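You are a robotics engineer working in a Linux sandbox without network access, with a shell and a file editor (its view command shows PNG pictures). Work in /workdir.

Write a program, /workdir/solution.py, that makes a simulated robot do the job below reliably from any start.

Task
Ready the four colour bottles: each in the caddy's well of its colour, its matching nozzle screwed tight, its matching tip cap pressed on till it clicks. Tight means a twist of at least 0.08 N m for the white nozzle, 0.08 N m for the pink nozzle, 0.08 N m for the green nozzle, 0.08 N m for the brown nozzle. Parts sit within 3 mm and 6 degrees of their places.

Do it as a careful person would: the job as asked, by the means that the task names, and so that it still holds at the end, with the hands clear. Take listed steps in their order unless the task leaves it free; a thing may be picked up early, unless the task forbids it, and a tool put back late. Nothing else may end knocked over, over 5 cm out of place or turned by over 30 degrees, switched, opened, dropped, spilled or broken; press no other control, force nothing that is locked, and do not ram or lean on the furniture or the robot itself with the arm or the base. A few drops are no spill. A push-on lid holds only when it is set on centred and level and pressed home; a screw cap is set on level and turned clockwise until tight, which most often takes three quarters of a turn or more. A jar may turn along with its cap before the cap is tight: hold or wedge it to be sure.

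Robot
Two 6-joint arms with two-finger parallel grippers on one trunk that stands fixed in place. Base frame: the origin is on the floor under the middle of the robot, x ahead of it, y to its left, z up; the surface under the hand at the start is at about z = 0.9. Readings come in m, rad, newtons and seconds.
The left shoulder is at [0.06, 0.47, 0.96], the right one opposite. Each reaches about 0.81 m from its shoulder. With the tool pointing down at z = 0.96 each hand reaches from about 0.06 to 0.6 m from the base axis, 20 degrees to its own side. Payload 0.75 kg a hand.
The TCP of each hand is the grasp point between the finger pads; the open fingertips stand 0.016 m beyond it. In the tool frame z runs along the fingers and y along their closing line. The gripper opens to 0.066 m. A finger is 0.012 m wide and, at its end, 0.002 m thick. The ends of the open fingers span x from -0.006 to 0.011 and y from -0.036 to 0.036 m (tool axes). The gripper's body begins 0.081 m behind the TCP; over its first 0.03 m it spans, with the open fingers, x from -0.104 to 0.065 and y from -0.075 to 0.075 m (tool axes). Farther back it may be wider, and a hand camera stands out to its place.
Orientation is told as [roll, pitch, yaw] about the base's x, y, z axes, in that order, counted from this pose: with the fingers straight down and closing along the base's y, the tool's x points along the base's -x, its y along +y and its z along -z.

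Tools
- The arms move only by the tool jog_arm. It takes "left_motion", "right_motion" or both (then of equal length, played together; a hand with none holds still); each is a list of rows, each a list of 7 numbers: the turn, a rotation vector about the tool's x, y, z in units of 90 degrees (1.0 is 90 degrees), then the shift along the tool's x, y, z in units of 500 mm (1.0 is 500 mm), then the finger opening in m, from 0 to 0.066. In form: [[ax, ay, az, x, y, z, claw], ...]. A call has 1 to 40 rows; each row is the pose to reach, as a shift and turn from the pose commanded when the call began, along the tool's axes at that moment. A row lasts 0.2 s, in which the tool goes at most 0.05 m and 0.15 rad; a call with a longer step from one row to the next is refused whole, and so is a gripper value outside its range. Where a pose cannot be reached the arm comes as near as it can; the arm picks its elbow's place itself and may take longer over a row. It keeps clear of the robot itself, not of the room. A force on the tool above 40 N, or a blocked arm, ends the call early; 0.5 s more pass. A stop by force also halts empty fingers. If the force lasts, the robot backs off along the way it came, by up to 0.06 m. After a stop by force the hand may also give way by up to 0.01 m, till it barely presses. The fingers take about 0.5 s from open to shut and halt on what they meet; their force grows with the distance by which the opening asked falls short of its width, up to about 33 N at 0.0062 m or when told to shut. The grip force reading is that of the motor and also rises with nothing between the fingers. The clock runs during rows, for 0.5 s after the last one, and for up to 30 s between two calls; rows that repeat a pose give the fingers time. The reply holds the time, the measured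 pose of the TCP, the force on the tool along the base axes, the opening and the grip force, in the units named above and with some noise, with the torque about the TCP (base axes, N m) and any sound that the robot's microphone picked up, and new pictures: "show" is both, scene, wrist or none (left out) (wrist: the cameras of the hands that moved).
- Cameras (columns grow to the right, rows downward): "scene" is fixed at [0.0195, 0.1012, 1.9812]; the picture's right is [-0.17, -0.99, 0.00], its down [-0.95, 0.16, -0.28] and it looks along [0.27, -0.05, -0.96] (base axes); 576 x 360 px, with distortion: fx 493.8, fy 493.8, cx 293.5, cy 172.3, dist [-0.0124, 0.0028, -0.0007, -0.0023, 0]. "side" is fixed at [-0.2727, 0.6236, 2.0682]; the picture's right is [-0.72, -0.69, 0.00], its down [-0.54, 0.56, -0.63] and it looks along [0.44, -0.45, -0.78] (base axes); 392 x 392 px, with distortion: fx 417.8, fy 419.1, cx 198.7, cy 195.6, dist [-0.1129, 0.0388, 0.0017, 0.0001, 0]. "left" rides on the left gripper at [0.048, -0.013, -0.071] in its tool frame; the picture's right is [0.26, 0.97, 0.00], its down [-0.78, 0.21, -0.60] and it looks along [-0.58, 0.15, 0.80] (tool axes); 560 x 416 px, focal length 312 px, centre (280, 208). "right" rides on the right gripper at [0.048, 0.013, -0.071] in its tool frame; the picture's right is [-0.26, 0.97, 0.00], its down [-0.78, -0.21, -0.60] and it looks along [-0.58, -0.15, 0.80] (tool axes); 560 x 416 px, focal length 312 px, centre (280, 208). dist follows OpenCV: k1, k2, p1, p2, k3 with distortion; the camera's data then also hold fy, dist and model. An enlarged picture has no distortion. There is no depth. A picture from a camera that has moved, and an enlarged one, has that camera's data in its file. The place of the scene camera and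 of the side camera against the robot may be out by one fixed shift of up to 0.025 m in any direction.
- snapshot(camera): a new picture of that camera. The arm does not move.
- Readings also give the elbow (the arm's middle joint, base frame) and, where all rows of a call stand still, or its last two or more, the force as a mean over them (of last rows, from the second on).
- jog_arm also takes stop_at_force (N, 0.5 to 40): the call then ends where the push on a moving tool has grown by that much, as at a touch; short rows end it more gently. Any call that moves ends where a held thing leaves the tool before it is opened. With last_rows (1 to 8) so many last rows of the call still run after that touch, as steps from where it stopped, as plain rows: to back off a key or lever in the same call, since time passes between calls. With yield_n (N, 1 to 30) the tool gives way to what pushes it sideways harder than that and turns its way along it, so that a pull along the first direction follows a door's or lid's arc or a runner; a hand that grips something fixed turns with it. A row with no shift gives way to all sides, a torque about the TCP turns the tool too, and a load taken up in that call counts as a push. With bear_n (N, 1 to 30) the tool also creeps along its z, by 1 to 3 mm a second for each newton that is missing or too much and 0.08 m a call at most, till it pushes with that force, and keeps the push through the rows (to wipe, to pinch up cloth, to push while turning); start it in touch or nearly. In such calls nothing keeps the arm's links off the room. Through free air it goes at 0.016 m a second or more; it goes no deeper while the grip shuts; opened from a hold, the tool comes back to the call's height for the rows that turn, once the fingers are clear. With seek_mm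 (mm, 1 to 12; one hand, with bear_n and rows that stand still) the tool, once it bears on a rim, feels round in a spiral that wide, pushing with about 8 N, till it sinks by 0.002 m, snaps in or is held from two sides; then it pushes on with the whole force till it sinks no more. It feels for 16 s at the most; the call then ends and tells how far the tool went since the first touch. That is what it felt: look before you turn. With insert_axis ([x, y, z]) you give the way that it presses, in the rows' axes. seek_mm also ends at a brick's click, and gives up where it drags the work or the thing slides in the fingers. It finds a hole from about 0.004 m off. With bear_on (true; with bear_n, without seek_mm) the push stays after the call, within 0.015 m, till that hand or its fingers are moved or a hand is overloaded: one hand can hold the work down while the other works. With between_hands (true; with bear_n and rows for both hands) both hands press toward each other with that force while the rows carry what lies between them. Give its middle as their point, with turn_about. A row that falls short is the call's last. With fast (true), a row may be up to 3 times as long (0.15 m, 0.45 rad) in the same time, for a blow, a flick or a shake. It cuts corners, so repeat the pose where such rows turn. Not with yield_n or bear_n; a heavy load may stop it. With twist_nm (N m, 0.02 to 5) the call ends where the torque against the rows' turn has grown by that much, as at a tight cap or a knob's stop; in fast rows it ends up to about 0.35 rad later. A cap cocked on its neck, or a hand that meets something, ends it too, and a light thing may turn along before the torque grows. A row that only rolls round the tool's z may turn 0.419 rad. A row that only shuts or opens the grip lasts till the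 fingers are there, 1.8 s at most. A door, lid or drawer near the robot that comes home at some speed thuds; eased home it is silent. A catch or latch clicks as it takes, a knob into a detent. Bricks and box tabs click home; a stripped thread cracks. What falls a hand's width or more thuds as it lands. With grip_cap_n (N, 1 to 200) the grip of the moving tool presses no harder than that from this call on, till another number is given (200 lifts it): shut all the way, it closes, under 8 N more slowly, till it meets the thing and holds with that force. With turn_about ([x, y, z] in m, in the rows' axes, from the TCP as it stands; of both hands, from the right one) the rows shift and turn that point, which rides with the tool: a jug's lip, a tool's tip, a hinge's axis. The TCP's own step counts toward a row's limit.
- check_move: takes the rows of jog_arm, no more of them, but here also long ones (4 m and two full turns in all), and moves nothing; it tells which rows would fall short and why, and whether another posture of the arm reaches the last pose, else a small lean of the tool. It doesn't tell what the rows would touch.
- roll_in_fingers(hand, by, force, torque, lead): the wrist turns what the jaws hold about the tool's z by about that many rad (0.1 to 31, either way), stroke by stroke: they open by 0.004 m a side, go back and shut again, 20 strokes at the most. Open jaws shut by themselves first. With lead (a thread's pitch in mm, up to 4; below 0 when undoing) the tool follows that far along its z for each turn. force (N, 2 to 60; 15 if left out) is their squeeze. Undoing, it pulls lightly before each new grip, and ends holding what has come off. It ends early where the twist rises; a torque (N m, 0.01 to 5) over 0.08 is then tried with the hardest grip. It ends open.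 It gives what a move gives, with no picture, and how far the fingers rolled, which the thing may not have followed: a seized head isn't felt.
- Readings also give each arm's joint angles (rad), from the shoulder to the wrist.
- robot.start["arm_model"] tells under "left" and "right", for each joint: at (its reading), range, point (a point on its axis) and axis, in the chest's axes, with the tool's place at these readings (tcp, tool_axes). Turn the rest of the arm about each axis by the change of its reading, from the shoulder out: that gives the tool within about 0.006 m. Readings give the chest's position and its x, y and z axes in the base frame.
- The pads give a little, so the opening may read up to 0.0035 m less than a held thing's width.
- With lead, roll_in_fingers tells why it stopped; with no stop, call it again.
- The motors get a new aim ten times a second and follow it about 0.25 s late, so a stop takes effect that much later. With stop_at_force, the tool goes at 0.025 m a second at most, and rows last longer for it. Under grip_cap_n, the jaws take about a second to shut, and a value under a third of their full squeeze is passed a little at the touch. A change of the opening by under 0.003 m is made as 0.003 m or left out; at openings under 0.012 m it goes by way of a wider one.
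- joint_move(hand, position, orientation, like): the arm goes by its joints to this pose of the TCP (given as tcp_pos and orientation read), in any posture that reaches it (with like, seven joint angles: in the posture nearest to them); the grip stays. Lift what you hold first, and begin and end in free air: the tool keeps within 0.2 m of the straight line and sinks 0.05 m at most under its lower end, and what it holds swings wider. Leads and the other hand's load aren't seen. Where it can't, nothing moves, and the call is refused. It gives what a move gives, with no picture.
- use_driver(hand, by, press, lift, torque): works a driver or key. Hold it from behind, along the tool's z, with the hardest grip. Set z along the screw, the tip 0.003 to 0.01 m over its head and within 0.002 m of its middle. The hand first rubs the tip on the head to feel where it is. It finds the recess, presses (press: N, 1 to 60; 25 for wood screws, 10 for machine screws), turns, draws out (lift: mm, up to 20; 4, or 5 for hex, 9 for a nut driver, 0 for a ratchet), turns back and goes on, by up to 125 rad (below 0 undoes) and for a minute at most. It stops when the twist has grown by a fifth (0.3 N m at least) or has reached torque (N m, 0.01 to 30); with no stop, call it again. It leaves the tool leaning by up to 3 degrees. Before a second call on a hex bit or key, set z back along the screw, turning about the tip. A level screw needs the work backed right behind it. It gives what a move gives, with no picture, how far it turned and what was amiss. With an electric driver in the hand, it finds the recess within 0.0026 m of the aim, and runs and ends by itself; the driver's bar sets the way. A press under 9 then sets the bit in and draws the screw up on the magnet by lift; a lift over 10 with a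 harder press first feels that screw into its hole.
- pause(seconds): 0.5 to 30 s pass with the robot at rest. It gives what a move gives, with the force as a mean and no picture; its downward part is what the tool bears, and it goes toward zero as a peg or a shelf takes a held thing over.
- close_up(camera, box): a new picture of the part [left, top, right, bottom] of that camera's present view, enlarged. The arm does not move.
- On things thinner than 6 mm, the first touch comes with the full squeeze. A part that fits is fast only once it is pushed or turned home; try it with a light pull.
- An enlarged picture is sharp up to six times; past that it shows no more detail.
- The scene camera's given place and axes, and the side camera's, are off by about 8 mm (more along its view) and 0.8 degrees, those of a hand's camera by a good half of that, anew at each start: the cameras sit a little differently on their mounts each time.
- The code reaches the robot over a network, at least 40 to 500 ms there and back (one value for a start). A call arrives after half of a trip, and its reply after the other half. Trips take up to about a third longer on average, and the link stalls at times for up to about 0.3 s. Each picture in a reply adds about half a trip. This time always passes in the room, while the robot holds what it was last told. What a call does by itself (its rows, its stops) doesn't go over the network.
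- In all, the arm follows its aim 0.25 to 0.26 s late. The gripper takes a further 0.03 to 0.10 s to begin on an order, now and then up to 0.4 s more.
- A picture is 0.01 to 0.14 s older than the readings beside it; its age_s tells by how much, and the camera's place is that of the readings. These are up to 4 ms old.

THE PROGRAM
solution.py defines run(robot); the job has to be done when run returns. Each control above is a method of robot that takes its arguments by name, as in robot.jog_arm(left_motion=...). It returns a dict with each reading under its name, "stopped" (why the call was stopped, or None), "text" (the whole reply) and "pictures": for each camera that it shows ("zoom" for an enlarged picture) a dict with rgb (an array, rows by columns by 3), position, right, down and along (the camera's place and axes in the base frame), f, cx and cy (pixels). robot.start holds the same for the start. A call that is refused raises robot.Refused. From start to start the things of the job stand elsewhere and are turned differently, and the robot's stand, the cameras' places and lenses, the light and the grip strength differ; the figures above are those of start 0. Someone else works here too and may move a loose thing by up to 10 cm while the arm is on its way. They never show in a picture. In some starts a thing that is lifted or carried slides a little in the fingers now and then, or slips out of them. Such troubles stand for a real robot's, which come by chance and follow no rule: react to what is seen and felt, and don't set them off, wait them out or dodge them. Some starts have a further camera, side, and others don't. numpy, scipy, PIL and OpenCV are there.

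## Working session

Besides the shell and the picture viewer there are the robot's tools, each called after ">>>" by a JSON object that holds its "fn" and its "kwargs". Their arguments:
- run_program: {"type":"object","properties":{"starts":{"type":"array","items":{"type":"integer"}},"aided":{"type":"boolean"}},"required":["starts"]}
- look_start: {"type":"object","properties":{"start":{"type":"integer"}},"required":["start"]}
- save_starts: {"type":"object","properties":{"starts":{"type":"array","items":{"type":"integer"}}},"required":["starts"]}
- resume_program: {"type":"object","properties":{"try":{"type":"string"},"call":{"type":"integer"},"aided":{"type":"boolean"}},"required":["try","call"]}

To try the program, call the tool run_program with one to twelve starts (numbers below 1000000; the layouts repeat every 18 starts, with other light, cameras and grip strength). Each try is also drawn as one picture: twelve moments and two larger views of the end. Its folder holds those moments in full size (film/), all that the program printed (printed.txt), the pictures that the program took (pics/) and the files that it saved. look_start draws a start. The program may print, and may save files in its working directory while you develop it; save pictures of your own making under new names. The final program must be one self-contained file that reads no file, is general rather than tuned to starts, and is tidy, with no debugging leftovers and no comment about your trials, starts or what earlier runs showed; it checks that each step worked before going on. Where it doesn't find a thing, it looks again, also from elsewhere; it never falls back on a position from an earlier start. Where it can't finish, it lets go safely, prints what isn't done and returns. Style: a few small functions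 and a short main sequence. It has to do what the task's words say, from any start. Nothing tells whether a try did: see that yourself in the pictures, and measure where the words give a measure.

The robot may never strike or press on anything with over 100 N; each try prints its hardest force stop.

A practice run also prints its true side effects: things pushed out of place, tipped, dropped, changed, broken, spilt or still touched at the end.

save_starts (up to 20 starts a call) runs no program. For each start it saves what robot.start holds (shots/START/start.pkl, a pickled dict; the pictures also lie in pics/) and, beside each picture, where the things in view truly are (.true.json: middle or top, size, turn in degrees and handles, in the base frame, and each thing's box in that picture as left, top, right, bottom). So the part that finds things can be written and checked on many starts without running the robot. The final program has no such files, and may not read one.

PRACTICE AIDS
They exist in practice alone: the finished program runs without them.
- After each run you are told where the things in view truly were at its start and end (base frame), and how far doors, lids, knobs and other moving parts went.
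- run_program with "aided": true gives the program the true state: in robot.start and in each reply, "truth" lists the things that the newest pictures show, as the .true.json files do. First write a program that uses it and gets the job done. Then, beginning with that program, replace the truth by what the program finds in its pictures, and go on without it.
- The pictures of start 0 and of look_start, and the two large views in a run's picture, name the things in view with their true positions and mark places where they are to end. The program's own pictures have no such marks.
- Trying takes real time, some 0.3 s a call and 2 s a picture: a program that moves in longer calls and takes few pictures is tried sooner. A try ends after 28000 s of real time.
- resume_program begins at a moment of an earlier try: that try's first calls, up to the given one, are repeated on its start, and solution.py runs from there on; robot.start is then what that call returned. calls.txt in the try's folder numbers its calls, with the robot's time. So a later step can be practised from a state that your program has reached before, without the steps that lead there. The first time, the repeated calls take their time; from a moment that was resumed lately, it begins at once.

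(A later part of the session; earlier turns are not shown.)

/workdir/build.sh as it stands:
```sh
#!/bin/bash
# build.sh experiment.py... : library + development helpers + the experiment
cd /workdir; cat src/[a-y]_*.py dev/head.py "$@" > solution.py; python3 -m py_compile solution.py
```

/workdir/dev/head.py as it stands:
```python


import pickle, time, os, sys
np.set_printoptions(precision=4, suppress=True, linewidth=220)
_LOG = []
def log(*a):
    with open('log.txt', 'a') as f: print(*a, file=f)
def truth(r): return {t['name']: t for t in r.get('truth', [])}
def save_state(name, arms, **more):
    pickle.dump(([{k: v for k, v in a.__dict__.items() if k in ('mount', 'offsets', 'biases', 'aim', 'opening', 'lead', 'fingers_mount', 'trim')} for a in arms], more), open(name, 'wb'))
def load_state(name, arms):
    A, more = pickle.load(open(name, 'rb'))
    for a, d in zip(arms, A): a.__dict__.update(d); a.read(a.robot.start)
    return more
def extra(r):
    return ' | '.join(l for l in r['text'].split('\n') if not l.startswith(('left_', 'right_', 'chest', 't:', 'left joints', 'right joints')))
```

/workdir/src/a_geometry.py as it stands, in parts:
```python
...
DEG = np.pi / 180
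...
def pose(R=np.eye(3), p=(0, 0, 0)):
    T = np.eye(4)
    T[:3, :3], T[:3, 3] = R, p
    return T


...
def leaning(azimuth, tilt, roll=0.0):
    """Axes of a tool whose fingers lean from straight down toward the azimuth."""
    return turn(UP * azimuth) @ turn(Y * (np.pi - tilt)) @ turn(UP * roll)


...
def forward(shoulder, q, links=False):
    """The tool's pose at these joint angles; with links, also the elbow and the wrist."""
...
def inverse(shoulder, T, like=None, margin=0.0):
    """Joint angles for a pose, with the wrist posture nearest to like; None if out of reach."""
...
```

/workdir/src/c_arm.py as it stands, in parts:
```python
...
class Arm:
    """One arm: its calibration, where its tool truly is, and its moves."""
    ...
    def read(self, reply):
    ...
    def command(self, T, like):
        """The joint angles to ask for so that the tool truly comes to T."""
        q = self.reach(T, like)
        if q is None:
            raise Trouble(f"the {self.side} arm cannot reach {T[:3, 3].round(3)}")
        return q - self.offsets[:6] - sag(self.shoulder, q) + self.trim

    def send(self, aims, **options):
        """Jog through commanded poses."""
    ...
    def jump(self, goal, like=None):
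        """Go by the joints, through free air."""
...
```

>>> {"fn": "run_program", "kwargs": {"starts": [0], "aided": true}}

```text
start 0: the program ran to its end; ended at 197 s after 188 calls; force stops 0; side effects: none; picture: runs/008_start0/film.png
truly, at the start (base frame, m): colour caddy middle [0.389, -0.008, 0.921], turned -96.0 degrees; white squeeze bottle middle [0.4, 0.24, 0.967], turned -100.0 degrees; pink squeeze bottle middle [0.31, 0.24, 0.967], turned -92.0 degrees; green squeeze bottle middle [0.33, 0.321, 0.967], turned -7.0 degrees; brown squeeze bottle middle [0.4, 0.33, 0.967], turned -76.0 degrees; white nozzle middle [0.395, -0.31, 0.93], turned -90.0 degrees; pink nozzle middle [0.247, -0.298, 0.911], turned -168.0 degrees; green nozzle middle [0.324, -0.461, 0.915], turned 114.0 degrees; brown nozzle middle [0.387, -0.26, 0.93], turned -90.0 degrees; white tip cap middle [0.343, -0.282, 0.914], turned -55.0 degrees; pink tip cap middle [0.265, -0.093, 0.906], turned 117.0 degrees; green tip cap middle [0.478, -0.271, 0.906], turned 74.0 degrees; brown tip cap middle [0.315, -0.31, 0.917], turned -90.0 degrees; nozzle board middle [0.355, -0.285, 0.907], turned -90.0 degrees; digital scale tare button middle [0.544, 0.48, 0.919], slid to -0.0 (shut 0.0, open 0.002); bottle board middle [0.355, 0.285, 0.904], turned -90.0 degrees
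truly, at the end (base frame, m): colour caddy middle [0.389, -0.008, 0.921], turned -96.0 degrees; white squeeze bottle middle [0.4, 0.24, 0.967], turned -100.0 degrees; pink squeeze bottle middle [0.31, 0.24, 0.967], turned -92.0 degrees; green squeeze bottle middle [0.33, 0.321, 0.967], turned -7.0 degrees; brown squeeze bottle middle [0.4, 0.33, 0.967], turned -76.0 degrees; white nozzle middle [0.395, -0.31, 0.93], turned -90.0 degrees; pink nozzle middle [0.247, -0.298, 0.911], turned -168.0 degrees; green nozzle middle [0.324, -0.461, 0.915], turned 114.0 degrees; brown nozzle middle [0.387, -0.26, 0.93], turned -90.0 degrees; white tip cap middle [0.343, -0.282, 0.914], turned -55.0 degrees; pink tip cap middle [0.265, -0.093, 0.906], turned 117.0 degrees; green tip cap middle [0.478, -0.271, 0.906], turned 74.0 degrees; brown tip cap middle [0.315, -0.31, 0.917], turned -90.0 degrees; nozzle board middle [0.355, -0.285, 0.907], turned -90.0 degrees; titanium dioxide bottle middle [0.554, -0.532, 0.975], turned -70.0 degrees; bottle board middle [0.355, 0.285, 0.904], turned -90.0 degrees
truly, parts that move: digital scale tare button slides from 0 (shut) to 2 (open) mm: -0 at the start, -0 to -0 on the way, -0 at the end
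```

```bash
cd /workdir; cat runs/008_start0/log.txt | tail -n +15
```

```text
calib left [0.39 0.21 1.18] [-0.6  0.1  1.1 -0.2  1.6  1.7] 0.96 320 [0.23 0.23 0.26 0.32 0.22 0.29 0.25 0.41 0.23 0.27 0.38 0.26 0.25]
calib left [0.37 0.12 1.14] [-0.9  0.1  1.3  0.2  1.3  1.8] 0.97 303 [0.23 0.23 0.26 0.32 0.22 0.29 0.25 0.42 0.24 0.29 0.38 0.25 0.24 0.27]
caddy [ 0.3945 -0.0108  0.942 ] -96.10900896428738 {'name': 'colour caddy', 'centre': [0.389, -0.008, 0.921], 'size': [0.288, 0.09, 0.042], 'yaw': -96.0, 'tilt': 0, 'foot_top_z': [0.9, 0.942]}
[ 0.2928  0.0872 -0.3487 -2.0695 -0.648  -0.6788] [-3.1581 -0.2442 -0.0093 -0.0546 -0.0002] [-0.7735  2.05   -0.0529  0.2566  0.1166  0.0234]
[-0.2583 -0.0369  0.2473 -0.168  -2.9326 -0.4779] [ 3.0582 -2.852   0.0093  0.0546  0.0028] [ 0.3045  2.6772  0.029   0.3579 -0.1307  0.0182]
time 62.83655142784119
jump [-3.7  5.6  1.9  1.2  3.6 -2.6]
   settle [  1.1  15.3 -14.1   5.2   4.6  -3.4] [ 0.  -7.8  2.4 -0.9 -2.6  1. ] [ 4.  8. -8.  3.  3. -3.] [  1.1  15.3 -14.1   5.2   4.6  -3.4]
   settle [ -0.4 -10.5  12.6  -5.7  -6.5  -1.4] [ 7.8  1.8 -4.  -1.  -2.5  2.1] [ 4.  -3.2  3.2 -1.2 -1.2 -3. ] [ 1.1  4.8 -1.5 -0.5 -1.9 -3.4]
   settle [ -2.3 -11.5  10.2   4.5  -3.9   1.9] [-5.4 -2.5 -8.1  2.2  0.3  0.4] [-1.6 -8.   8.   3.  -3.  -3. ] [-1.3 -6.7  8.7  4.  -5.8 -3.4]
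   settle [  0.4   6.  -10.5 -15.5   8.5  14.6] [-0.1  4.   7.3 -0.3  2.2 -0.9] [-1.6  3.2 -3.2 -1.2  1.2  1.2] [ -1.3  -0.7  -1.8 -11.5   2.8  11.2]
   settle [ -0.1   6.2  -6.2  13.5   1.1 -14.1] [-3.1  2.1  2.1 -0.3 -0.2 -1.9] [-1.6  8.  -8.   3.   1.2 -3. ] [-1.3  5.5 -8.   2.   2.8 -2.9]
   settle [-0.3  1.3  3.1  2.7 -1.1 -3.9] [-2.6  3.7 -0.7 -1.  -0.7 -0.3] [-1.6  8.   3.2  3.   1.2 -3. ] [-1.3  6.8 -4.8  4.8  2.8 -6.7]
down [-0.4 -1.4 -3.1  0.6 -0.5 -0.7]
   settle [-0.3  0.1  2.4 -5.8 -2.5  6. ] [-2.3 -0.6 -5.   0.3 -0.9  0.5] [ 1.9  8.   8.  -3.  -3.   3. ] [-1.3  6.8 -2.4 -1.1  0.3 -0.7]
   settle [ 0.4 -1.3 -0.8 -8.3  4.5  9.1] [ 2.4  1.8  0.9 -1.   0.2  0.8] [ 1.9 -3.2 -3.2 -3.   1.2  3. ] [-1.3  5.5 -3.2 -9.4  4.8  8.4]
   settle [ 1.  -2.2  0.5  3.6  0.7 -1.1] [ 0.6 -4.5  2.4 -0.2  0.5  1.2] [ 4.  -8.  -3.2  1.2  1.2  3. ] [-0.3  3.3 -3.2 -5.7  4.8  8.4]
   settle [ 1.5 -1.  -1.2 -3.3 -0.7 -0.2] [ 2.2  1.8  4.8 -1.2  0.6  0.5] [ 4.  -8.  -8.  -3.   1.2  3. ] [ 1.2  2.3 -4.5 -9.1  4.8  8.4]
   settle [ 0.9 -1.4  0.4  8.4 -0.5 -7.8] [ 0.6  0.2  2.7 -0.   0.  -0.1] [ 4.  -8.  -8.   1.2  1.2 -1.2] [ 2.1  0.9 -4.5 -0.7  4.8  0.6]
down [-5.3 -0.9 -8.6  2.  -1.3 -1.3]
   settle [ -1.8   2.8  -1.  -13.2   3.1  13.1] [ 4.   3.8  5.1 -0.5  1.9  0. ] [-4.   8.  -3.2 -1.2  1.2  1.2] [  0.3   3.7  -5.5 -13.9   7.8  13.7]
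   settle [ -0.1   3.2  -4.1  13.4  -1.3 -11. ] [ 2.1 -1.2  5.5 -1.3 -0.2 -1.4] [-4.   8.  -8.   3.   1.2 -3. ] [ 0.3  7.  -9.6 -0.5  7.8  2.7]
   settle [ 0.5 -3.   9.8  4.7 -9.8 -6.6] [-5.6 -3.8  0.1 -0.3 -1.6  0.4] [ 1.6 -3.2  3.2  3.  -3.  -3. ] [ 0.8  4.   0.2  4.2 -1.9 -3.9]
   settle [ 0.7 -4.2  3.  -8.2  3.9  2.5] [ 8.9  7.3 -6.5  0.8  0.6  2.9] [ 4.  -8.   8.  -1.2  1.2 -3. ] [ 1.5 -0.2  3.3 -4.   2.  -3.9]
   settle [-2.6  0.1 -9.  10.6  5.6  1.2] [ 6.4 -8.9 -5.1  1.5  1.1  1.7] [-1.6 -8.  -3.2  3.   3.  -3. ] [-1.1 -0.2 -5.8  6.7  7.6 -3.9]
   settle [  1.6   1.2  -2.2 -15.2  -8.3  15.5] [-5.1  3.8 -3.2 -0.4 -0.6 -2.7] [ 4.   3.2 -8.  -1.2 -1.2  1.2] [ 0.5  1.  -7.9 -8.5 -0.7 11.6]
down [-14.9   6.8   2.6  -1.2  -0.6  -4.6]
   settle [ 1.9  5.   1.7 -0.6  9.4 -2.7] [-2.1  0.3  5.1 -0.   0.4 -0.4] [ 4.   8.   8.  -3.   1.2  3. ] [ 2.4  6.  -6.3 -8.5  8.7 11.6]
   settle [ -1.    1.6  -1.8   7.2   1.2 -11.1] [ 4.8 -5.9 -1.6  1.1 -0.1  2.3] [-1.6  8.  -3.2  1.2  1.2 -1.2] [ 1.4  7.7 -8.  -1.3  8.7  0.4]
   settle [-1.2 -2.3 -1.3 -4.2 -3.5  2.5] [-0.7  4.3 -3.2 -0.9 -1.2 -1.7] [-4.  -3.2 -8.  -3.  -3.  -1.2] [ 0.2  5.4 -9.4 -5.5  5.2  0.4]
   settle [ 0.2 -2.3  7.3 -0.7 -1.6  5.4] [-2.1  7.3  2.8 -1.9 -0.3 -0.1] [-4.  -8.   3.2 -3.  -3.   3. ] [ 0.2  3.1 -2.1 -5.5  3.6  5.8]
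   settle [ 0.8 -2.2  0.3 11.1  7.3 -7.9] [ 3.7 -6.9  4.  -0.3  0.7  1. ] [ 1.6 -8.   3.2  1.2  1.2 -1.2] [ 1.   0.9 -2.1  5.6 10.9 -2.1]
   settle [ 1.7 -2.   2.6 -3.5 -7.7 -0.7] [-1.8  0.2 -4.   1.4 -0.3  0.4] [ 4.  -8.   8.  -3.  -3.  -1.2] [ 2.7 -1.1  0.5  2.1  3.2 -2.1]
down [-4.9  1.1 -5.9  2.1  0.  -1.3]
   settle [-1.7  6.6 -6.4 -7.2  5.   7.5] [ 9.1 -3.  -2.2 -0.1  1.1  1.7] [-4.   8.  -3.2 -3.   1.2  3. ] [ 1.   5.5 -5.8 -5.2  8.2  5.4]
   settle [ 1.7 -1.8  0.6 -3.4 -7.5  8. ] [-1.4  1.3  9.8 -0.8  0.1  0.1] [ 1.6 -3.2  8.  -3.  -3.   3. ] [ 2.7  3.8 -5.3 -8.5  0.6 13.4]
   settle [ -1.8  -1.2   0.2  16.6   1.1 -22.4] [-2.   0.1 -0.5  0.1 -0.6  0.1] [-4.  -8.   8.   1.2 -3.  -1.2] [ 0.9  2.6 -5.3  8.1  0.6 -8.9]
   settle [-0.5 -0.8  0.1 -0.8  2.5 -0.2] [-1.8  0.1 -2.5  0.4 -0.7  0.1] [-4.  -8.   8.   1.2  1.2 -1.2] [ 0.9  1.7 -5.3  8.1  3.1 -8.9]
   settle [-0.6 -0.5 -0.5 -3.3  2.8  3.4] [ 7.3 -6.3 -2.6  1.2  1.4  1.1] [-4.  -8.  -3.2 -3.   3.   3. ] [ 0.3  1.7 -5.8  4.7  6.  -5.6]
   settle [ 0.8  1.8 -1.4 -8.3 -9.5  9.4] [-10.9  10.6  -5.4  -1.3  -1.7  -3.4] [ 1.6  3.2 -8.  -3.  -1.2  3. ] [ 1.1  3.5 -7.2 -3.6 -3.6  3.8]
rand [-5.8  8.1  0.2 -0.8 -1.5 -1.1]
   settle [-1.9 -1.3  0.8 10.5  9.2 -8.8] [-1.2 -6.  -1.2  1.6 -0.7  1. ] [-1.6 -8.   8.   1.2  3.  -1.2] [-0.8  2.2 -6.4  6.9  5.7 -4.9]
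   settle [-2.  -0.6 -1.4 -6.8 -0.2  1.3] [ 8.5 -4.7 -0.8 -1.2  2.   0.7] [-4.  -8.  -3.2 -3.   3.  -1.2] [-2.8  1.7 -7.8  0.1  5.7 -4.9]
   settle [  5.6  -0.5   2.7 -10.5 -10.9  15. ] [-1.1  8.7 -0.  -1.5  0.1 -1. ] [ 1.6 -8.   8.  -3.  -1.2  3. ] [  2.8   1.7  -5.1 -10.4  -5.2  10.1]
   settle [ 0.8  0.2  0.1  9.5  5.2 -3.3] [-6.7 -4.6 -0.2  0.9 -0.6  0.4] [ 4.  -8.   8.   1.2  3.  -1.2] [ 3.6  1.7 -5.1 -0.9 -0.   6.7]
   settle [ 0.   0.7 -3.6 -9.3  6.2  2.3] [ 8.3  4.1 -4.9  1.   0.2  0.7] [ 4.   3.2 -3.2 -3.   3.  -1.2] [  3.6   2.4  -8.6 -10.1   6.1   6.7]
   settle [-3.2  0.2 -0.9  7.6 -4.   0.7] [-4.   2.7 -1.9  0.1 -1.5 -3.7] [-1.6  3.2 -8.   1.2 -1.2 -1.2] [ 0.5  2.4 -9.5 -2.6  2.1  6.7]
rand [-6.5 -1.   7.9 -1.6 -0.6 -1.7]
   settle [  1.4  -1.6   5.9   2.9  -0.2 -10.2] [ 1.4 -1.5  0.8  0.5  0.1  0.8] [ 4.  -8.   8.   1.2  3.  -1.2] [ 1.9  0.8 -3.6  0.3  2.1 -3.5]
   settle [-1.  -0.3 -1.3  1.6 -0.7 -3. ] [ 6.  -4.4 -9.1  2.2 -0.1  1.2] [-1.6 -8.  -3.2  3.   3.  -3. ] [ 0.8  0.8 -4.9  1.9  2.1 -6.5]
   settle [ -1.4   0.6  -1.5 -12.2  -5.3  16.1] [-10.3  12.3   0.4  -1.5  -1.6  -3. ] [-4.   3.2 -8.  -1.2 -1.2  1.2] [ -0.6   1.4  -6.4 -10.3  -3.2   9.6]
   settle [-1.1  0.5  1.9 12.  12.4 -9.1] [-2.5 -4.4  3.3 -1.2  0.8 -0.5] [-4.   3.2  3.2  3.   3.  -3. ] [-1.7  1.4 -4.5  1.7  9.2  0.5]
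   settle [ 4.7  0.1  1.9 -9.4 -1.9  5.6] [ 6.2  2.1  1.7 -0.9  1.3  0.2] [ 1.6  3.2  8.  -1.2 -1.2  1.2] [ 3.   1.4 -2.6 -7.7  7.3  6.1]
   settle [ 1.5  0.2  0.8  5.9 -5.2 -1.1] [ 2.8  0.1  1.   1.5 -0.6  0.1] [ 4.   3.2  8.   3.  -3.   1.2] [ 4.5  1.4 -1.8 -1.8  2.   6.1]
rand [-1.4 -2.8  0.5  1.5  0.1 -0. ]
   settle [-2.2  2.6 -2.9 -0.7 -0.4 -3.4] [-0.4 -3.5 -1.4  1.4  0.  -0.9] [-4.  8. -8.  3.  3. -3.] [ 2.3  4.  -4.7 -1.8  2.   2.7]
   settle [-1.3  2.6  0.6 -5.4 -4.6  2.8] [ 0.6  0.5 -2.1 -0.1 -0.5  0.5] [-4.   8.   3.2 -1.2 -1.2 -3. ] [ 1.   6.6 -4.2 -7.2 -2.5  2.7]
   settle [ 0.  -1.9  0.8 -1.6  1.2  3.2] [-1.3  4.2 -2.9 -1.  -0.7  0.7] [-4.  -3.2  8.  -3.  -1.2  1.2] [ 1.   4.7 -3.4 -8.8 -2.5  5.9]
   settle [ 1.3 -3.  -0.3 -0.1  7.2  4.4] [ 6.4  3.8  1.2 -0.9  1.6  1.4] [ 1.6 -8.   8.  -3.   3.   3. ] [ 2.3  1.7 -3.4 -8.8  4.7 10.3]
   settle [ 1.4  0.3 -4.   8.8  0.2 -2.6] [ 3.1 -5.2  2.9  2.1  0.3  1.7] [ 4.  -8.  -3.2  1.2  3.   3. ] [ 3.6  1.7 -7.3  0.   4.7 10.3]
   settle [ -4.5   1.1  -4.5   5.5  -3.2 -11.5] [-8.8 -3.5  0.9  0.5 -1.7 -2.5] [-1.6  3.2 -8.   3.  -1.2 -1.2] [ -0.9   2.8 -11.8   5.5   1.5  -1.2]
rand [-4.4  5.2 -2.2 -1.6 -1.8 -3.1]
   settle [ 0.9 -2.8 10.9 -2.  -1.1  5.4] [-3.5  3.2 -3.4  0.2  0.   0.7] [ 1.6 -8.   8.  -3.  -3.   1.2] [ 0.1  0.1 -0.9  3.6  1.5  4.2]
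   settle [ 0.6  1.7 -6.7 -1.8 10.1  4.1] [ 2.4 -4.6  7.5  0.6  1.3  0.7] [ 4.   3.2 -3.2 -3.   1.2  3. ] [ 0.7  1.7 -7.6  1.8 11.7  8.2]
   settle [ -1.3   2.2  -3.    7.1  -5.  -13.7] [-5.3  0.1  0.7  0.1 -1.6 -3.7] [-1.6  8.  -8.   1.2 -3.  -1.2] [ -0.6   3.9 -10.6   8.9   6.7  -5.5]
   settle [-1.8  0.3 10.2 -2.1 -6.1 -1.5] [-6.3  0.1 -1.3 -0.8 -0.6 -1.4] [-4.   8.   3.2 -3.  -3.  -1.2] [-2.4  3.9 -0.5  6.8  0.5 -5.5]
   settle [ 2.6  0.2  2.3 -8.9  3.6  7.7] [ 6.2  2.   1.5 -1.   2.1  2.3] [ 1.6  8.   8.  -3.   1.2  3. ] [ 0.1  3.9  1.9 -2.1  4.1  2.2]
   settle [ 2.8  0.4 -6.8  5.8  2.3 -0.6] [ 6.2 -5.1  0.7  2.   0.8  2.4] [ 4.   8.  -3.2  1.2  3.   3. ] [ 2.9  3.9 -5.   3.7  6.4  2.2]
rand [ 1.7 -8.5 -0.5  1.7 -1.5  1.3]
   settle [-3.7 -4.   3.9 -5.7 -6.1 -1.3] [-5.4  1.2 -1.7 -0.  -0.4 -1.1] [-4.  -8.   3.2 -1.2 -1.2 -3. ] [-0.7 -0.1 -1.1 -2.   0.4  2.2]
   settle [ 0.9  1.7 -0.9 -4.9  4.8  4.3] [-3.4  6.2 -2.9 -0.6 -0.2 -1.4] [ 1.6  3.2 -8.  -3.   3.   1.2] [ 0.2  1.6 -2.  -6.9  5.1  6.5]
   settle [ 0.9  1.8 -0.7  0.8  5.6  3.9] [ 0.5 -0.7  8.2  0.2  0.9 -0.2] [ 4.  8. -8. -3.  3.  3.] [ 1.1  3.5 -2.7 -6.9 10.7 10.4]
   settle [ -1.9   2.2  -1.6  12.4  -3.  -17.7] [-0.7 -5.3 -0.9  1.3 -0.2  0.6] [-1.6  8.  -8.   1.2 -1.2 -1.2] [-0.9  5.6 -4.3  5.5  7.7 -7.3]
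   settle [-1.   0.3 -1.2 -6.6 -1.3  2.3] [ 5.9  4.5 -4.7 -0.4  0.4  0.3] [-4.   8.  -8.  -3.  -1.2 -1.2] [-1.9  5.6 -5.5 -1.2  7.7 -7.3]
   settle [ 0.7 -0.5  0.4  1.7 -1.8  7.6] [ 1.1 -0.8 -2.7 -0.6 -0.2  0.1] [ 1.6 -3.2 -8.   1.2 -3.   3. ] [-1.2  5.1 -5.5  0.5  5.9  0.3]
rand [ 0.7  6.4  0.1 -0.7  0.8 -1.1]
   settle [ 0.5  2.4 -1.2  7.6  1.5 -2.3] [-0.8 -1.1  3.  -0.8 -0.5 -0.3] [ 4.   8.  -8.   1.2 -1.5  3. ] [-0.6  7.6 -6.8  8.1  5.9  0.3]
   settle [ 0.5 -2.6  4.6  1.  -2.1 -3.4] [-4.1 -4.8 -1.9  0.4 -1.4 -0.3] [ 4.  -3.2  3.2  1.2 -3.  -1.2] [-0.6  4.9 -2.2  8.1  3.8 -3.1]
   settle [  0.2  -2.4   4.  -11.3  -0.3   6.7] [1.9 0.2 0.4 0.1 0.5 2.7] [ 4. -8.  8. -3. -3.  3.] [-0.6  2.6  1.9 -3.1  3.8  3.6]
   settle [-0.1 -1.  -7.4  4.   6.7 -3.4] [11.3 -5.5  3.2  0.4  1.5  1.6] [ 4.  -8.  -3.2  1.2  1.2 -1.2] [-0.6  1.6 -5.5  0.8 10.5  0.1]
   settle [ -0.5  -1.1   1.9   3.5 -13.8  -3.4] [-6.   0.2 -7.9  0.4 -1.6 -1.5] [-1.6 -8.   8.   3.  -3.  -3. ] [-1.2  0.5 -3.6  4.4 -3.4 -3.2]
   settle [  0.9  -0.2   3.1 -15.3   3.6  16.7] [-1.3  4.2  1.1 -0.9  0.7  0.3] [ 4.  -8.   8.  -1.2  1.2  1.2] [ -0.3   0.5  -0.5 -11.    0.3  13.5]
jump [ 6.1 10.5  9.8 -3.8  0.3 -0.6]
   settle [ -0.4  -6.    7.6  10.5   5.2 -12.5] [ 4.3 -5.2  1.3  3.2  1.4 -0.2] [ 4. -8.  8.  3.  3. -3.] [-0.3 -5.5  7.1 -0.4  5.4  1. ]
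   settle [-1.7  7.3 -6.2  1.6 -7.9 -3.4] [-1.2 -4.1 -0.8  1.7  0.   1.3] [-1.6  3.2 -3.2  3.  -1.2 -3. ] [-2.   1.8  0.9  1.2 -2.5 -2.4]
   settle [-0.5  2.1 -6.2 -3.   1.   1. ] [ 1.5  3.1 -2.  -1.7  0.6  0.2] [-4.   8.  -8.  -1.2 -1.2 -3. ] [-2.5  3.9 -5.3 -1.8 -2.5 -2.4]
   settle [ 2.8 -2.9  2.1  2.9  3.   4.2] [-1.8 -2.3 -0.8 -0.8 -0.1  0.1] [ 1.6 -3.2  3.2  3.   3.   1.2] [ 0.3  1.  -3.2  1.   0.5  1.8]
   settle [ 3.1 -3.3  2.6 -2.7 -0.5  4.5] [-3.3  1.7  0.3  0.2 -1.  -1.5] [ 4.  -8.   8.  -1.2  3.   3. ] [ 3.3 -2.3 -0.7 -1.7  0.5  6.2]
   settle [-2.   2.1  3.2 -2.3 -2.3 -1.8] [4.5 3.4 2.9 0.3 0.7 0.4] [-1.6  3.2  8.  -3.  -1.2  3. ] [ 1.4 -0.1  2.5 -4.  -1.8  6.2]
down [1.9 1.3 2.4 0.5 1.2 0.7]
   settle [ 1.5  2.8 -5.1  2.4  2.5 -1.4] [ 4.2 -5.3  2.5  0.6  0.9  1.8] [ 1.6  8.  -3.2  3.   1.2 -3. ] [ 2.9  2.7 -2.6 -1.6  0.7  6.2]
   settle [ 1.  -2.8 -3.8  1.4 -0.2 -1.8] [-1.8  0.  -1.4 -0.2 -1.1 -0.8] [ 4.  -3.2 -8.   3.   1.2 -3. ] [ 3.9 -0.1 -6.4 -1.6  0.7  6.2]
   settle [-2.2 -1.1  3.7 -1.7 -1.8 -0.4] [-4.1  6.6 -0.5 -0.7 -1.1 -1.8] [-1.6 -8.   3.2 -1.2 -3.  -3. ] [ 1.7 -1.2 -2.6 -3.3 -1.1  6.2]
   settle [-2.   2.8  3.5 -0.8  1.4 -1.3] [ 0.4  6.   0.3 -0.5  0.7  0.4] [-4.   3.2  8.  -1.2 -3.  -3. ] [-0.3  1.7  0.9 -3.3 -1.1  6.2]
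   settle [ 0.9  2.6 -3.8  3.1  6.3 -0.1] [ 3.7 -9.8  2.6  1.2  1.   2.1] [ 1.6  8.  -3.2  3.   1.2 -3. ] [ 0.6  4.3 -2.9 -0.2  5.2  6.2]
   settle [ 2.2 -3.5 -3.9 -1.1 -3.1 -0.1] [-3.3  1.5  0.6 -1.3 -1.4 -0.9] [ 4.  -3.2 -8.   3.  -3.  -3. ] [ 2.8  0.8 -6.7 -0.2  2.2  6.2]
down [-3.5  4.6 -0.1 -1.2 -0.8 -1.6]
   settle [ 0.1  0.4  5.1 -1.1  0.3  0.4] [ 3.   3.8 -0.2 -0.8  0.4 -0.1] [ 1.4  0.4  8.  -3.  -3.  -3. ] [ 2.8  0.8 -1.6 -0.2  2.2  6.2]
   settle [-0.7 -0.5  0.9  4.6  1.7 -1.7] [ 1.2 -3.1  2.   1.2  0.3  0.2] [-4.   0.4  8.   1.2  1.2 -3. ] [ 2.1  0.8 -0.7  4.4  3.8  6.2]
   settle [-0.8  1.5 -2.2 -0.4 -2.6 -2.7] [ -3.8 -10.2   5.1   1.1  -0.5   1.3] [-4.   8.  -3.2  1.2 -3.  -3. ] [ 1.4  2.3 -2.9  4.4  1.2  6.2]
   settle [ 2.4 -3.5 -1.3 -8.3 -2.7 -0.6] [ 2.1  6.7  1.8 -1.7  0.3 -0.9] [ 1.6 -3.2 -8.  -3.  -3.  -3. ] [ 3.8 -1.2 -4.2 -3.9 -1.5  6.2]
   settle [ 0.2 -0.5  3.7  5.   1.9 -2.9] [-4.6  4.4  1.9 -0.5 -0.7 -2.3] [ 1.6 -8.   3.2  1.2  1.2 -3. ] [ 3.8 -1.7 -0.5  1.2  0.4  6.2]
   settle [ 0.3  3.5  4.7 -2.2 -2.2 -1.1] [ 0.7  4.1 -0.4  0.9  0.   1.2] [ 1.6  3.2  8.  -3.  -3.  -3. ] [ 3.8  1.7  4.2 -1.1 -1.7  6.2]
down [ 2.9 -2.6 -0.8  1.   0.1  0.9]
   settle [-2.3 -0.2 -3.1  1.5 -0.4 -1.9] [-1.8 -4.2  3.2  0.8 -0.6  1.7] [-4.   8.  -3.2  3.  -3.  -3. ] [ 1.5  1.7  1.1  0.5 -1.7  6.2]
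   settle [-0.8 -2.1 -3.9 -3.7  3.  -3.1] [ 2.3 -0.7  4.3 -0.1  1.   0. ] [-4.  -3.2 -8.  -1.2  1.2 -3. ] [ 0.7 -0.4 -2.8 -3.2  1.3  3.1]
   settle [ 2.1 -0.  -0.   1.8 -1.5 -2.7] [-4.9  2.   1.3 -0.7 -0.1 -0.8] [ 1.6 -3.2 -8.   3.  -3.  -3. ] [ 2.8 -0.4 -2.8 -1.4 -0.3  3.1]
   settle [ 3.3  1.   1.7 -3.7  1.3  3. ] [-1.3  6.5 -2.9 -0.6 -1.  -1.1] [ 4.   8.   3.2 -1.2 -3.   1.2] [ 6.2  0.7 -1.1 -5.1 -0.3  6.2]
   settle [-3.6  1.9  2.1  1.8  2.5 -1.2] [ 2.8 -2.5 -0.8  1.3 -1.   1. ] [-1.6  8.   8.   3.   1.2  1.2] [ 2.6  2.6  1.  -3.2  2.2  6.2]
   settle [-6.4 -1.  -2.7  1.5  0.2 -6. ] [ 4.6 -7.4  4.3  0.4  2.2  1.2] [-4.  -3.2 -3.2  3.   1.2 -3. ] [-3.8  1.6 -1.7 -3.2  2.2  0.2]
down [ 1.   2.9  2.6 -1.   1.9 -1. ]
   settle [ 6.3  2.1  1.4  2.2 -1.4  3. ] [ 1.2 -1.2 -4.5  0.2 -0.8  1.1] [ 4.   8.   8.   3.  -3.   2.5] [ 2.4  3.7 -0.3 -1.   2.2  0.2]
   settle [-3.4 -2.9 -1.3  0.6  2.6  1. ] [ 2.2 -4.1 -3.4  0.9 -0.1  1.3] [-1.6 -3.2 -3.2  3.   1.2  2.5] [-0.9  0.9 -1.6 -1.   4.8  0.2]
   settle [-1.8 -1.8 -2.7  0.2 -0.1  1.5] [-2.5  0.7  1.9  0.6  0.8 -2.1] [-4.  -8.  -8.   3.   1.2  2.5] [-2.8 -1.  -4.3 -1.   4.8  0.2]
   settle [ 3.   6.   1.5 -2.  -5.8  1.7] [-0.8  7.6  1.4 -1.6  0.6 -0.8] [ 1.6  3.2  3.2 -1.2 -3.   2.5] [ 0.2  5.1 -2.8 -3.  -1.1  0.2]
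   settle [2.7 1.7 1.1 2.8 4.4 0.5] [ 1.2 -4.3  0.7  0.1 -0.3  0.9] [4.  8.  8.  3.  1.2 2.5] [ 2.9  6.8 -1.7 -0.1  3.3  0.2]
   settle [-0.4 -3.9  0.7 -0.9 -1.2 -0.9] [ 2.6 -8.1 -1.2  1.4 -0.1  1.8] [ 4.  -3.2  8.   3.   1.2  2.5] [ 2.9  2.9 -1.  -0.1  3.3  0.2]
rand [ 2.1 -0.9 -3.9  0.8 -0.7  0.3]
   settle [-4.6 -0.1 -0.9  1.5 -0.8 -1.2] [ 0.1 -1.5  2.1  0.5  0.3  0.6] [-4.   0.2 -3.2  1.8 -3.  -3. ] [-1.7  2.9 -1.9  1.4  3.3  0.2]
   settle [ 0.5  0.3 -2.3 -0.6  0.6 -1.4] [-0.8  1.3  2.2 -0.6 -0.2 -0.6] [-4.   0.2 -8.   1.8 -3.  -3. ] [-1.7  2.9 -4.2  1.4  3.3  0.2]
   settle [ 0.4 -0.5  2.7 -0.1 -0.6 -1.8] [-2.3  2.8  0.2 -1.1 -0.2 -0.6] [-4.   0.2  3.2  1.8 -3.  -3. ] [-1.7  2.9 -1.5  1.4  3.3  0.2]
   settle [ 1.7 -0.6  2.8 -0.9  1.4  1.8] [-0.5  0.3  0.1  0.1  0.2  0.4] [ 1.6 -8.   8.   1.8 -3.  -3. ] [0.  2.3 1.3 1.4 3.3 0.2]
rand [ 0.2 -1.6 -1.9  0.2  0.6  0. ]
   settle [ 2.1  0.3 -0.4 -0.6 -1.4  4.1] [ 0.1 -1.6 -1.9  0.7  0.2  0.5] [ 4.  -5.5  8.   0.4 -3.   3. ] [2.1 2.3 1.3 1.4 3.3 4.3]
   settle [-0.2  0.9 -2.8 -0.6  0.4  1.9] [ 1.7 -6.2 -1.8  0.9 -0.4  1.4] [ 4.   5.7 -3.2  0.4 -3.   3. ] [ 2.1  3.2 -1.5  1.4  3.3  4.3]
   settle [-2.  -3.6 -1.7 -1.4 -1.   0.2] [-3.   0.9  5.  -0.1 -0.9  0. ] [-1.6 -5.5 -8.   0.4 -3.   3. ] [ 0.1 -0.4 -3.2  1.4  3.3  4.3]
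   settle [-1.  -0.1  0.  -2.4  2.2 -5.3] [-4.2  4.5  5.  -0.7  0.6 -1.4] [-4.  -5.5 -8.  -3.   1.2 -1.2] [-1.  -0.4 -3.2 -1.   5.5 -1. ]
   settle [ 4.4  4.   1.1 -1.8  0.8 -0.1] [ 9.  -5.9 -3.8  0.6  1.5  0.2] [ 1.6  5.7  3.2 -3.   1.2 -1.2] [ 3.4  3.6 -2.1 -2.9  5.5 -1. ]
   settle [-0.2 -2.4  1.5  5.8 -8.4  1.8] [-2.2 -1.2 -2.  -0.1 -0.9  0.8] [ 1.6 -5.5  8.   1.2 -3.  -1.2] [ 3.4  1.3 -0.6  2.9 -2.9 -1. ]
rand [-4.4  2.2 -1.9 -1.2 -0.1 -0. ]
   settle [ 3.8 -1.1  1.1 -3.1  4.   6.6] [ 2.4 -2.5 -1.7  1.7 -0.3 -0. ] [ 4. -8.  8. -3.  3.  3.] [ 7.2  0.2  0.5 -0.2  1.1  5.5]
   settle [-4.6  2.3 -2.1  1.1 -3.7 -3.2] [ 1.5  0.3 -1.8  0.5  0.2  0. ] [-1.6  3.2 -3.2 -3.  -1.2 -1.2] [ 2.6  2.6 -1.7 -0.2 -2.6  2.3]
   settle [-1.2  1.4 -1.4  1.5 -0.4  0.2] [ 1.5  0.2 -1.9 -1.1 -0.8  0.5] [-4.   8.  -8.   1.2 -1.2 -1.2] [ 1.4  4.  -3.1  1.4 -2.6  2.3]
   settle [-1.9 -5.2  3.2  1.5  1.5 -0.4] [-4.8  0.2  2.3 -0.6 -1.1 -0.4] [-4.  -3.2  3.2  3.   3.  -1.2] [-0.4 -1.2  0.2  2.9 -1.   2.3]
   settle [ 0.4 -1.5  2.8 -4.4  1.1 -0.6] [ 1.1  1.2  2.2  0.   0.7 -0.1] [-4.  -8.   8.  -1.2  3.  -1.2] [-0.4 -2.7  2.9 -1.5 -1.   2.3]
   settle [ 1.3  1.7 -1.   1.6 -0.1 -1.3] [-3.  -2.3  5.3  0.7 -0.  -0.2] [ 1.6  3.2 -3.2  3.   3.  -1.2] [ 0.9 -1.   1.9  0.1 -1.   2.3]
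rand [-0.4  5.7 -0.4 -0.7 -0.3  0.7]
   settle [-1.4  0.3 -2.7  2.3  7.7 -1.7] [ 2.4 -8.1  2.2  0.6 -0.   0.5] [-4.   8.  -8.   1.2  1.2 -3. ] [-0.5 -1.  -0.8  2.4  6.7  2.3]
   settle [ 0.1 -4.2  2.3 -1.6 -6.5 -1.6] [-1.8  1.   2.  -0.6 -0.3 -0.9] [-4.  -3.2  3.2 -3.  -3.  -3. ] [-0.5 -5.2  1.6  0.8  0.2  2.3]
   settle [ 0.7 -0.1  3.2 -1.3 -1.3 -0.9] [-2.5  2.9  1.8  1.5  0.6  0.4] [ 1.6 -3.2  8.  -3.  -3.  -3. ] [ 0.3 -5.2  4.8  0.8  0.2  2.3]
   settle [ 0.1  7.3 -8.4 -1.1  4.7 -1.4] [ 4.5 -5.3 -0.   1.2  1.4  1.4] [ 1.6  8.  -3.2 -3.   1.2 -3. ] [ 0.3  2.1 -3.6  0.8  4.9  2.3]
   settle [ 1.4 -0.5 -4.6  1.8 -1.8  0.9] [-5.   4.1 -2.1 -1.4 -1.5 -1.1] [ 4.  -3.2 -8.   1.2 -3.  -3. ] [ 1.7  1.6 -8.2  2.6  3.1  2.3]
   settle [-0.9 -1.4  5.1 -2.8  2.2  2.1] [-4.9  7.1 -4.  -1.  -0.8 -2.8] [-1.6 -8.   3.2 -3.   1.2 -3. ] [ 0.8  0.2 -3.1 -0.2  5.3  2.3]
rand [ 4.3 -0.6 -3.9  1.1  0.9  0.2]
   settle [-1.4  2.7 -3.3  3.8 -1.8  1.3] [ 2.6 -1.3 -3.9 -1.4 -0.2 -0.5] [-4.   8.  -8.   1.2 -1.2 -3. ] [-0.6  3.  -6.4  3.7  3.5  2.3]
   settle [ 0.3 -5.3  6.7  1.8 -3.6  3.6] [-12.8   3.1   5.   -1.5  -1.2  -0.7] [-4.  -3.2  3.2  3.  -3.   1.2] [-0.6 -2.3  0.2  5.5 -0.1  6. ]
   settle [  6.2   0.    2.5 -10.8   5.8   4.5] [ 8.1 -3.1  5.   1.3  1.3  0.9] [ 1.6 -3.2  8.  -1.2  1.2  3. ] [ 5.5 -2.3  2.8 -5.3  5.7 10.4]
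   settle [-2.2  0.5 -3.6  6.2 -3.3 -9.1] [ 3.9 -0.3  4.9  1.1  0.2  0.8] [-4.  -3.2 -3.2  3.  -3.  -1.2] [ 3.3 -2.3 -0.9  0.9  2.4  1.4]
   settle [-3.8  1.3 -4.1  3.6  0.7 -9.8] [-8.4  2.5 -3.  -0.3 -2.1 -1.5] [-4.  8. -8.  3. -3. -3.] [-0.4 -1.  -4.9  4.5  2.4 -8.4]
   settle [-1.9  1.6  3.7 -6.9  0.7  3.2] [-0.9  2.6 -3.  -2.3  1.2 -0.2] [-4.   8.   3.2 -1.2 -3.   1.2] [-2.3  0.5 -1.3 -2.4  2.4 -5.2]
rand [ 2.   0.5 -3.7 -0.7  1.6 -0.3]
   settle [ 5.2  0.3  0.7  2.2 -1.4  8.2] [ 1.8  0.7 -5.6  1.1 -0.3 -1. ] [ 4. -8.  8.  3.  3.  3.] [ 2.9  0.5 -0.5 -0.2  2.4  3. ]
   settle [-4.3  3.7  0.1  2.1 -3.9  0.7] [-0.5 -2.   3.3  0.7 -1.   0.4] [-1.6  3.2  8.   3.  -1.2  3. ] [-1.4  4.2 -0.5  1.9 -1.5  3. ]
   settle [-3.5 -0.7 -0.5 -1.4 -0.3 -6.4] [-3.7  1.   3.1 -0.2 -0.4  0.7] [-4.  -8.  -3.2  3.  -1.2 -1.2] [-4.9  3.4 -1.1  1.9 -1.5 -3.4]
   settle [ 1.2 -0.1 -2.2 -3.   4.8 -1. ] [-3.1 -0.1 -2.7  0.1  0.7 -0.9] [ 1.6 -8.  -8.  -1.2  3.  -1.2] [-3.7  3.4 -3.3 -1.1  3.3 -3.4]
   settle [ 4.4  3.1  0.2 -3.  -2.1  7.9] [ 2.7  4.2  2.2 -1.7  0.7 -0.5] [ 4.   3.2 -8.  -3.  -1.2  3. ] [ 0.7  6.5 -3.3 -4.1  1.2  4.6]
   settle [ 2.  -1.7  3.4  4.5  1.  -1.6] [-1.9  1.8  4.2 -0.8 -1.  -0.4] [ 4.  -8.   3.2  1.2 -1.2  3. ] [2.7 4.8 0.2 0.4 1.2 4.6]
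```

```bash
cd /workdir; sed -i "/log('   settle'/d" src/c_arm.py; cat > dev/e3.py <<'E'
def run(robot):
    A = Arm(robot, 'right')
    G = pose(leaning(40 * DEG, 25 * DEG), [.33, -.2, 1.06])
    A.jump(G)
    q0 = A.command(G, A.joints)
    D = []
    q = q0.copy()
    for i in range(6):
        for s in [1] * 6 + [-1] * 12 + [1] * 6:
            q[i] += s * 0.003
            A.send([forward(A.shoulder, q)])
            D.append((i, q.copy(), inverse(A.shoulder, A.reading, q), A.joints.copy(), A.reply['t']))
    pickle.dump(D, open('D.pkl', 'wb'))
E
./build.sh dev/e3.py
```

```text
(no output)
```

>>> {"fn": "run_program", "kwargs": {"starts": [0], "aided": true}}

```text
start 0: the program ran to its end; ended at 131 s after 145 calls; force stops 0; side effects: none; picture: runs/009_start0/film.png
truly, at the start (base frame, m): colour caddy middle [0.389, -0.008, 0.921], turned -96.0 degrees; white squeeze bottle middle [0.4, 0.24, 0.967], turned -100.0 degrees; pink squeeze bottle middle [0.31, 0.24, 0.967], turned -92.0 degrees; green squeeze bottle middle [0.33, 0.321, 0.967], turned -7.0 degrees; brown squeeze bottle middle [0.4, 0.33, 0.967], turned -76.0 degrees; white nozzle middle [0.395, -0.31, 0.93], turned -90.0 degrees; pink nozzle middle [0.247, -0.298, 0.911], turned -168.0 degrees; green nozzle middle [0.324, -0.461, 0.915], turned 114.0 degrees; brown nozzle middle [0.387, -0.26, 0.93], turned -90.0 degrees; white tip cap middle [0.343, -0.282, 0.914], turned -55.0 degrees; pink tip cap middle [0.265, -0.093, 0.906], turned 117.0 degrees; green tip cap middle [0.478, -0.271, 0.906], turned 74.0 degrees; brown tip cap middle [0.315, -0.31, 0.917], turned -90.0 degrees; nozzle board middle [0.355, -0.285, 0.907], turned -90.0 degrees;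 digital scale tare button middle [0.544, 0.48, 0.919], slid to -0.0 (shut 0.0, open 0.002); bottle board middle [0.355, 0.285, 0.904], turned -90.0 degrees
truly, at the end (base frame, m): colour caddy middle [0.389, -0.008, 0.921], turned -96.0 degrees; white squeeze bottle middle [0.4, 0.24, 0.967], turned -100.0 degrees; pink squeeze bottle middle [0.31, 0.24, 0.967], turned -92.0 degrees; green squeeze bottle middle [0.33, 0.321, 0.967], turned -7.0 degrees; brown squeeze bottle middle [0.4, 0.33, 0.967], turned -76.0 degrees; white nozzle middle [0.395, -0.31, 0.93], turned -90.0 degrees; pink nozzle middle [0.247, -0.298, 0.911], turned -168.0 degrees; green nozzle middle [0.324, -0.461, 0.915], turned 114.0 degrees; brown nozzle middle [0.387, -0.26, 0.93], turned -90.0 degrees; pink tip cap middle [0.265, -0.093, 0.906], turned 117.0 degrees; green tip cap middle [0.478, -0.271, 0.906], turned 74.0 degrees; nozzle board middle [0.355, -0.285, 0.907], turned -90.0 degrees; digital scale tare button middle [0.544, 0.48, 0.919], slid to -0.0 (shut 0.0, open 0.002); bottle board middle [0.355, 0.285, 0.904], turned -90.0 degrees; digital scale middle [0.63, 0.535, 0.909], turned -90.0 degrees; colour bottle leaflet middle [0.585, 0.013, 1.033], turned -89.0 degrees
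truly, parts that move: digital scale tare button slides from 0 (shut) to 2 (open) mm: -0 at the start, -0 to -0 on the way, -0 at the end
```

```bash
cd /workdir; python3 - <<'E'
import pickle, numpy as np
D=pickle.load(open('runs/009_start0/D.pkl','rb'))
c=np.array([d[1] for d in D]); m=np.array([d[2] for d in D]); j=np.array([d[3] for d in D])
try:
    import matplotlib; matplotlib.use('Agg'); import matplotlib.pyplot as P
    f,a=P.subplots(6,1,figsize=(12,11))
    for i in range(6): a[i].plot((c[:,i]-c[0,i])*1e3); a[i].plot((m[:,i]-m[:,i].mean())*1e3,'.-'); a[i].plot((j[:,i]-m[:,i].mean())*1e3,'r.',ms=3); a[i].grid()
    P.tight_layout(); P.savefig('v/p.png',dpi=80)
except Exception as e: print(e)
E
```

```text
No module named 'matplotlib'
```

```bash
cd /workdir; cat > plot.py <<'E'
import numpy as np, cv2
COL=[(200,80,0),(0,0,220),(0,150,0),(150,0,150),(0,140,200),(80,80,80)]
def plot(panels,out='v/p.png',w=1100,h=150):
    ims=[]
    for series in panels:
        im=np.full((h,w,3),255,np.uint8)
        series=[s if isinstance(s,tuple) else (np.arange(len(s)),s) for s in series]
        xs=np.concatenate([s[0] for s in series]); ys=np.concatenate([s[1] for s in series])
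        x0,x1,y0,y1=xs.min(),xs.max()+1e-9,np.nanmin(ys),np.nanmax(ys)+1e-9
        P=lambda x,y:(int(50+(x-x0)/(x1-x0)*(w-60)),int(h-8-(y-y0)/(y1-y0)*(h-16)))
        st=10**np.floor(np.log10((y1-y0)/2.5)); st*=[1,2,2,5,5,5,5,10,10,10,10][min(10,int((y1-y0)/4/st))]
        for y in np.arange(np.ceil(y0/st)*st,y1,st):
            cv2.line(im,P(x0,y),P(x1,y),(225,225,225)); cv2.putText(im,'%g'%round(y,5),(2,P(x0,y)[1]+4),0,.35,(0,0,0))
        for (x,y),c in zip(series,COL):
            pts=np.array([P(a,b) for a,b in zip(x,y) if np.isfinite(b)])
            cv2.polylines(im,[pts],False,c,1,cv2.LINE_AA)
            if len(pts)<200:
                for p in pts: cv2.circle(im,tuple(int(v) for v in p),1,c,-1)
        im[-1]=0; ims.append(im)
    cv2.imwrite(out,np.vstack(ims))
E
python3 - <<'E'
import pickle, numpy as np
from plot import plot
D=pickle.load(open('runs/009_start0/D.pkl','rb'))
c=np.array([d[1] for d in D]); m=np.array([d[2] for d in D]); j=np.array([d[3] for d in D])
plot([[(c[:,i]-c[0,i])*1e3,(m[:,i]-m[:,i].mean())*1e3,(j[:,i]-m[:,i].mean())*1e3] for i in range(6)])
E
```

```text
(no output)
```

View /workdir/v/p.png

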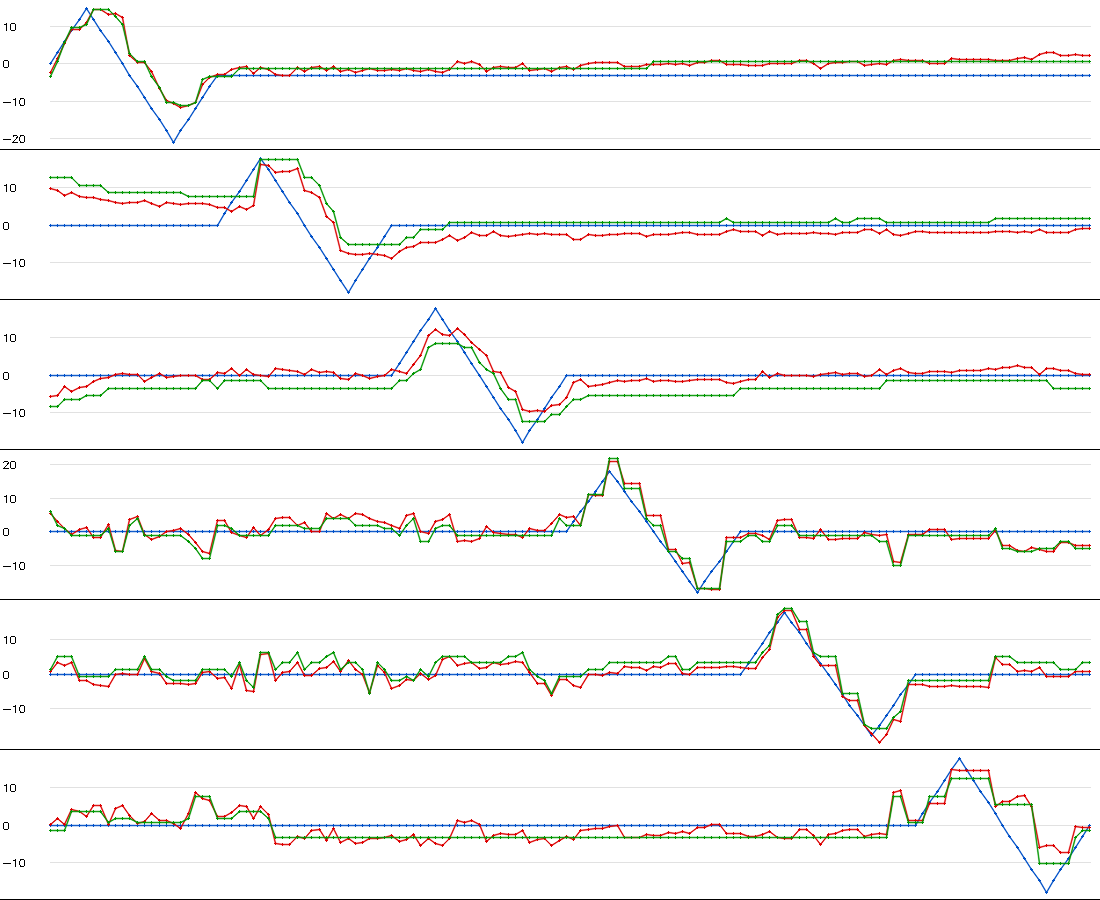

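```bash
cd /workdir; cat > dev/e3.py <<'E'
def jm(A, q):
    A.aim = forward(A.shoulder, q)
    orientation = Rotation.from_matrix(A.aim[:3, :3] @ np.diag([-1, 1, -1])).as_euler("xyz")
    A.read(A.robot.joint_move(hand=A.side, position=A.aim[:3, 3].tolist(), orientation=orientation.tolist(), like=np.insert(q * A.signs, 2, 0).tolist()))
def run(robot):
    A = Arm(robot, 'right')
    G = pose(leaning(40 * DEG, 25 * DEG), [.33, -.2, 1.06])
    A.jump(G)
    q0 = A.command(G, A.joints)
    D = []
    q = q0.copy()
    for i in range(6):
        for s in [1] * 6 + [-1] * 12 + [1] * 6:
            q[i] += s * 0.003
            jm(A, q)
            D.append((i, q.copy(), inverse(A.shoulder, A.reading, q), A.joints.copy(), A.reply['t']))
    log(A.reply['text'])
    pickle.dump(D, open('D.pkl', 'wb'))
E
./build.sh dev/e3.py
```

```text
(no output)
```

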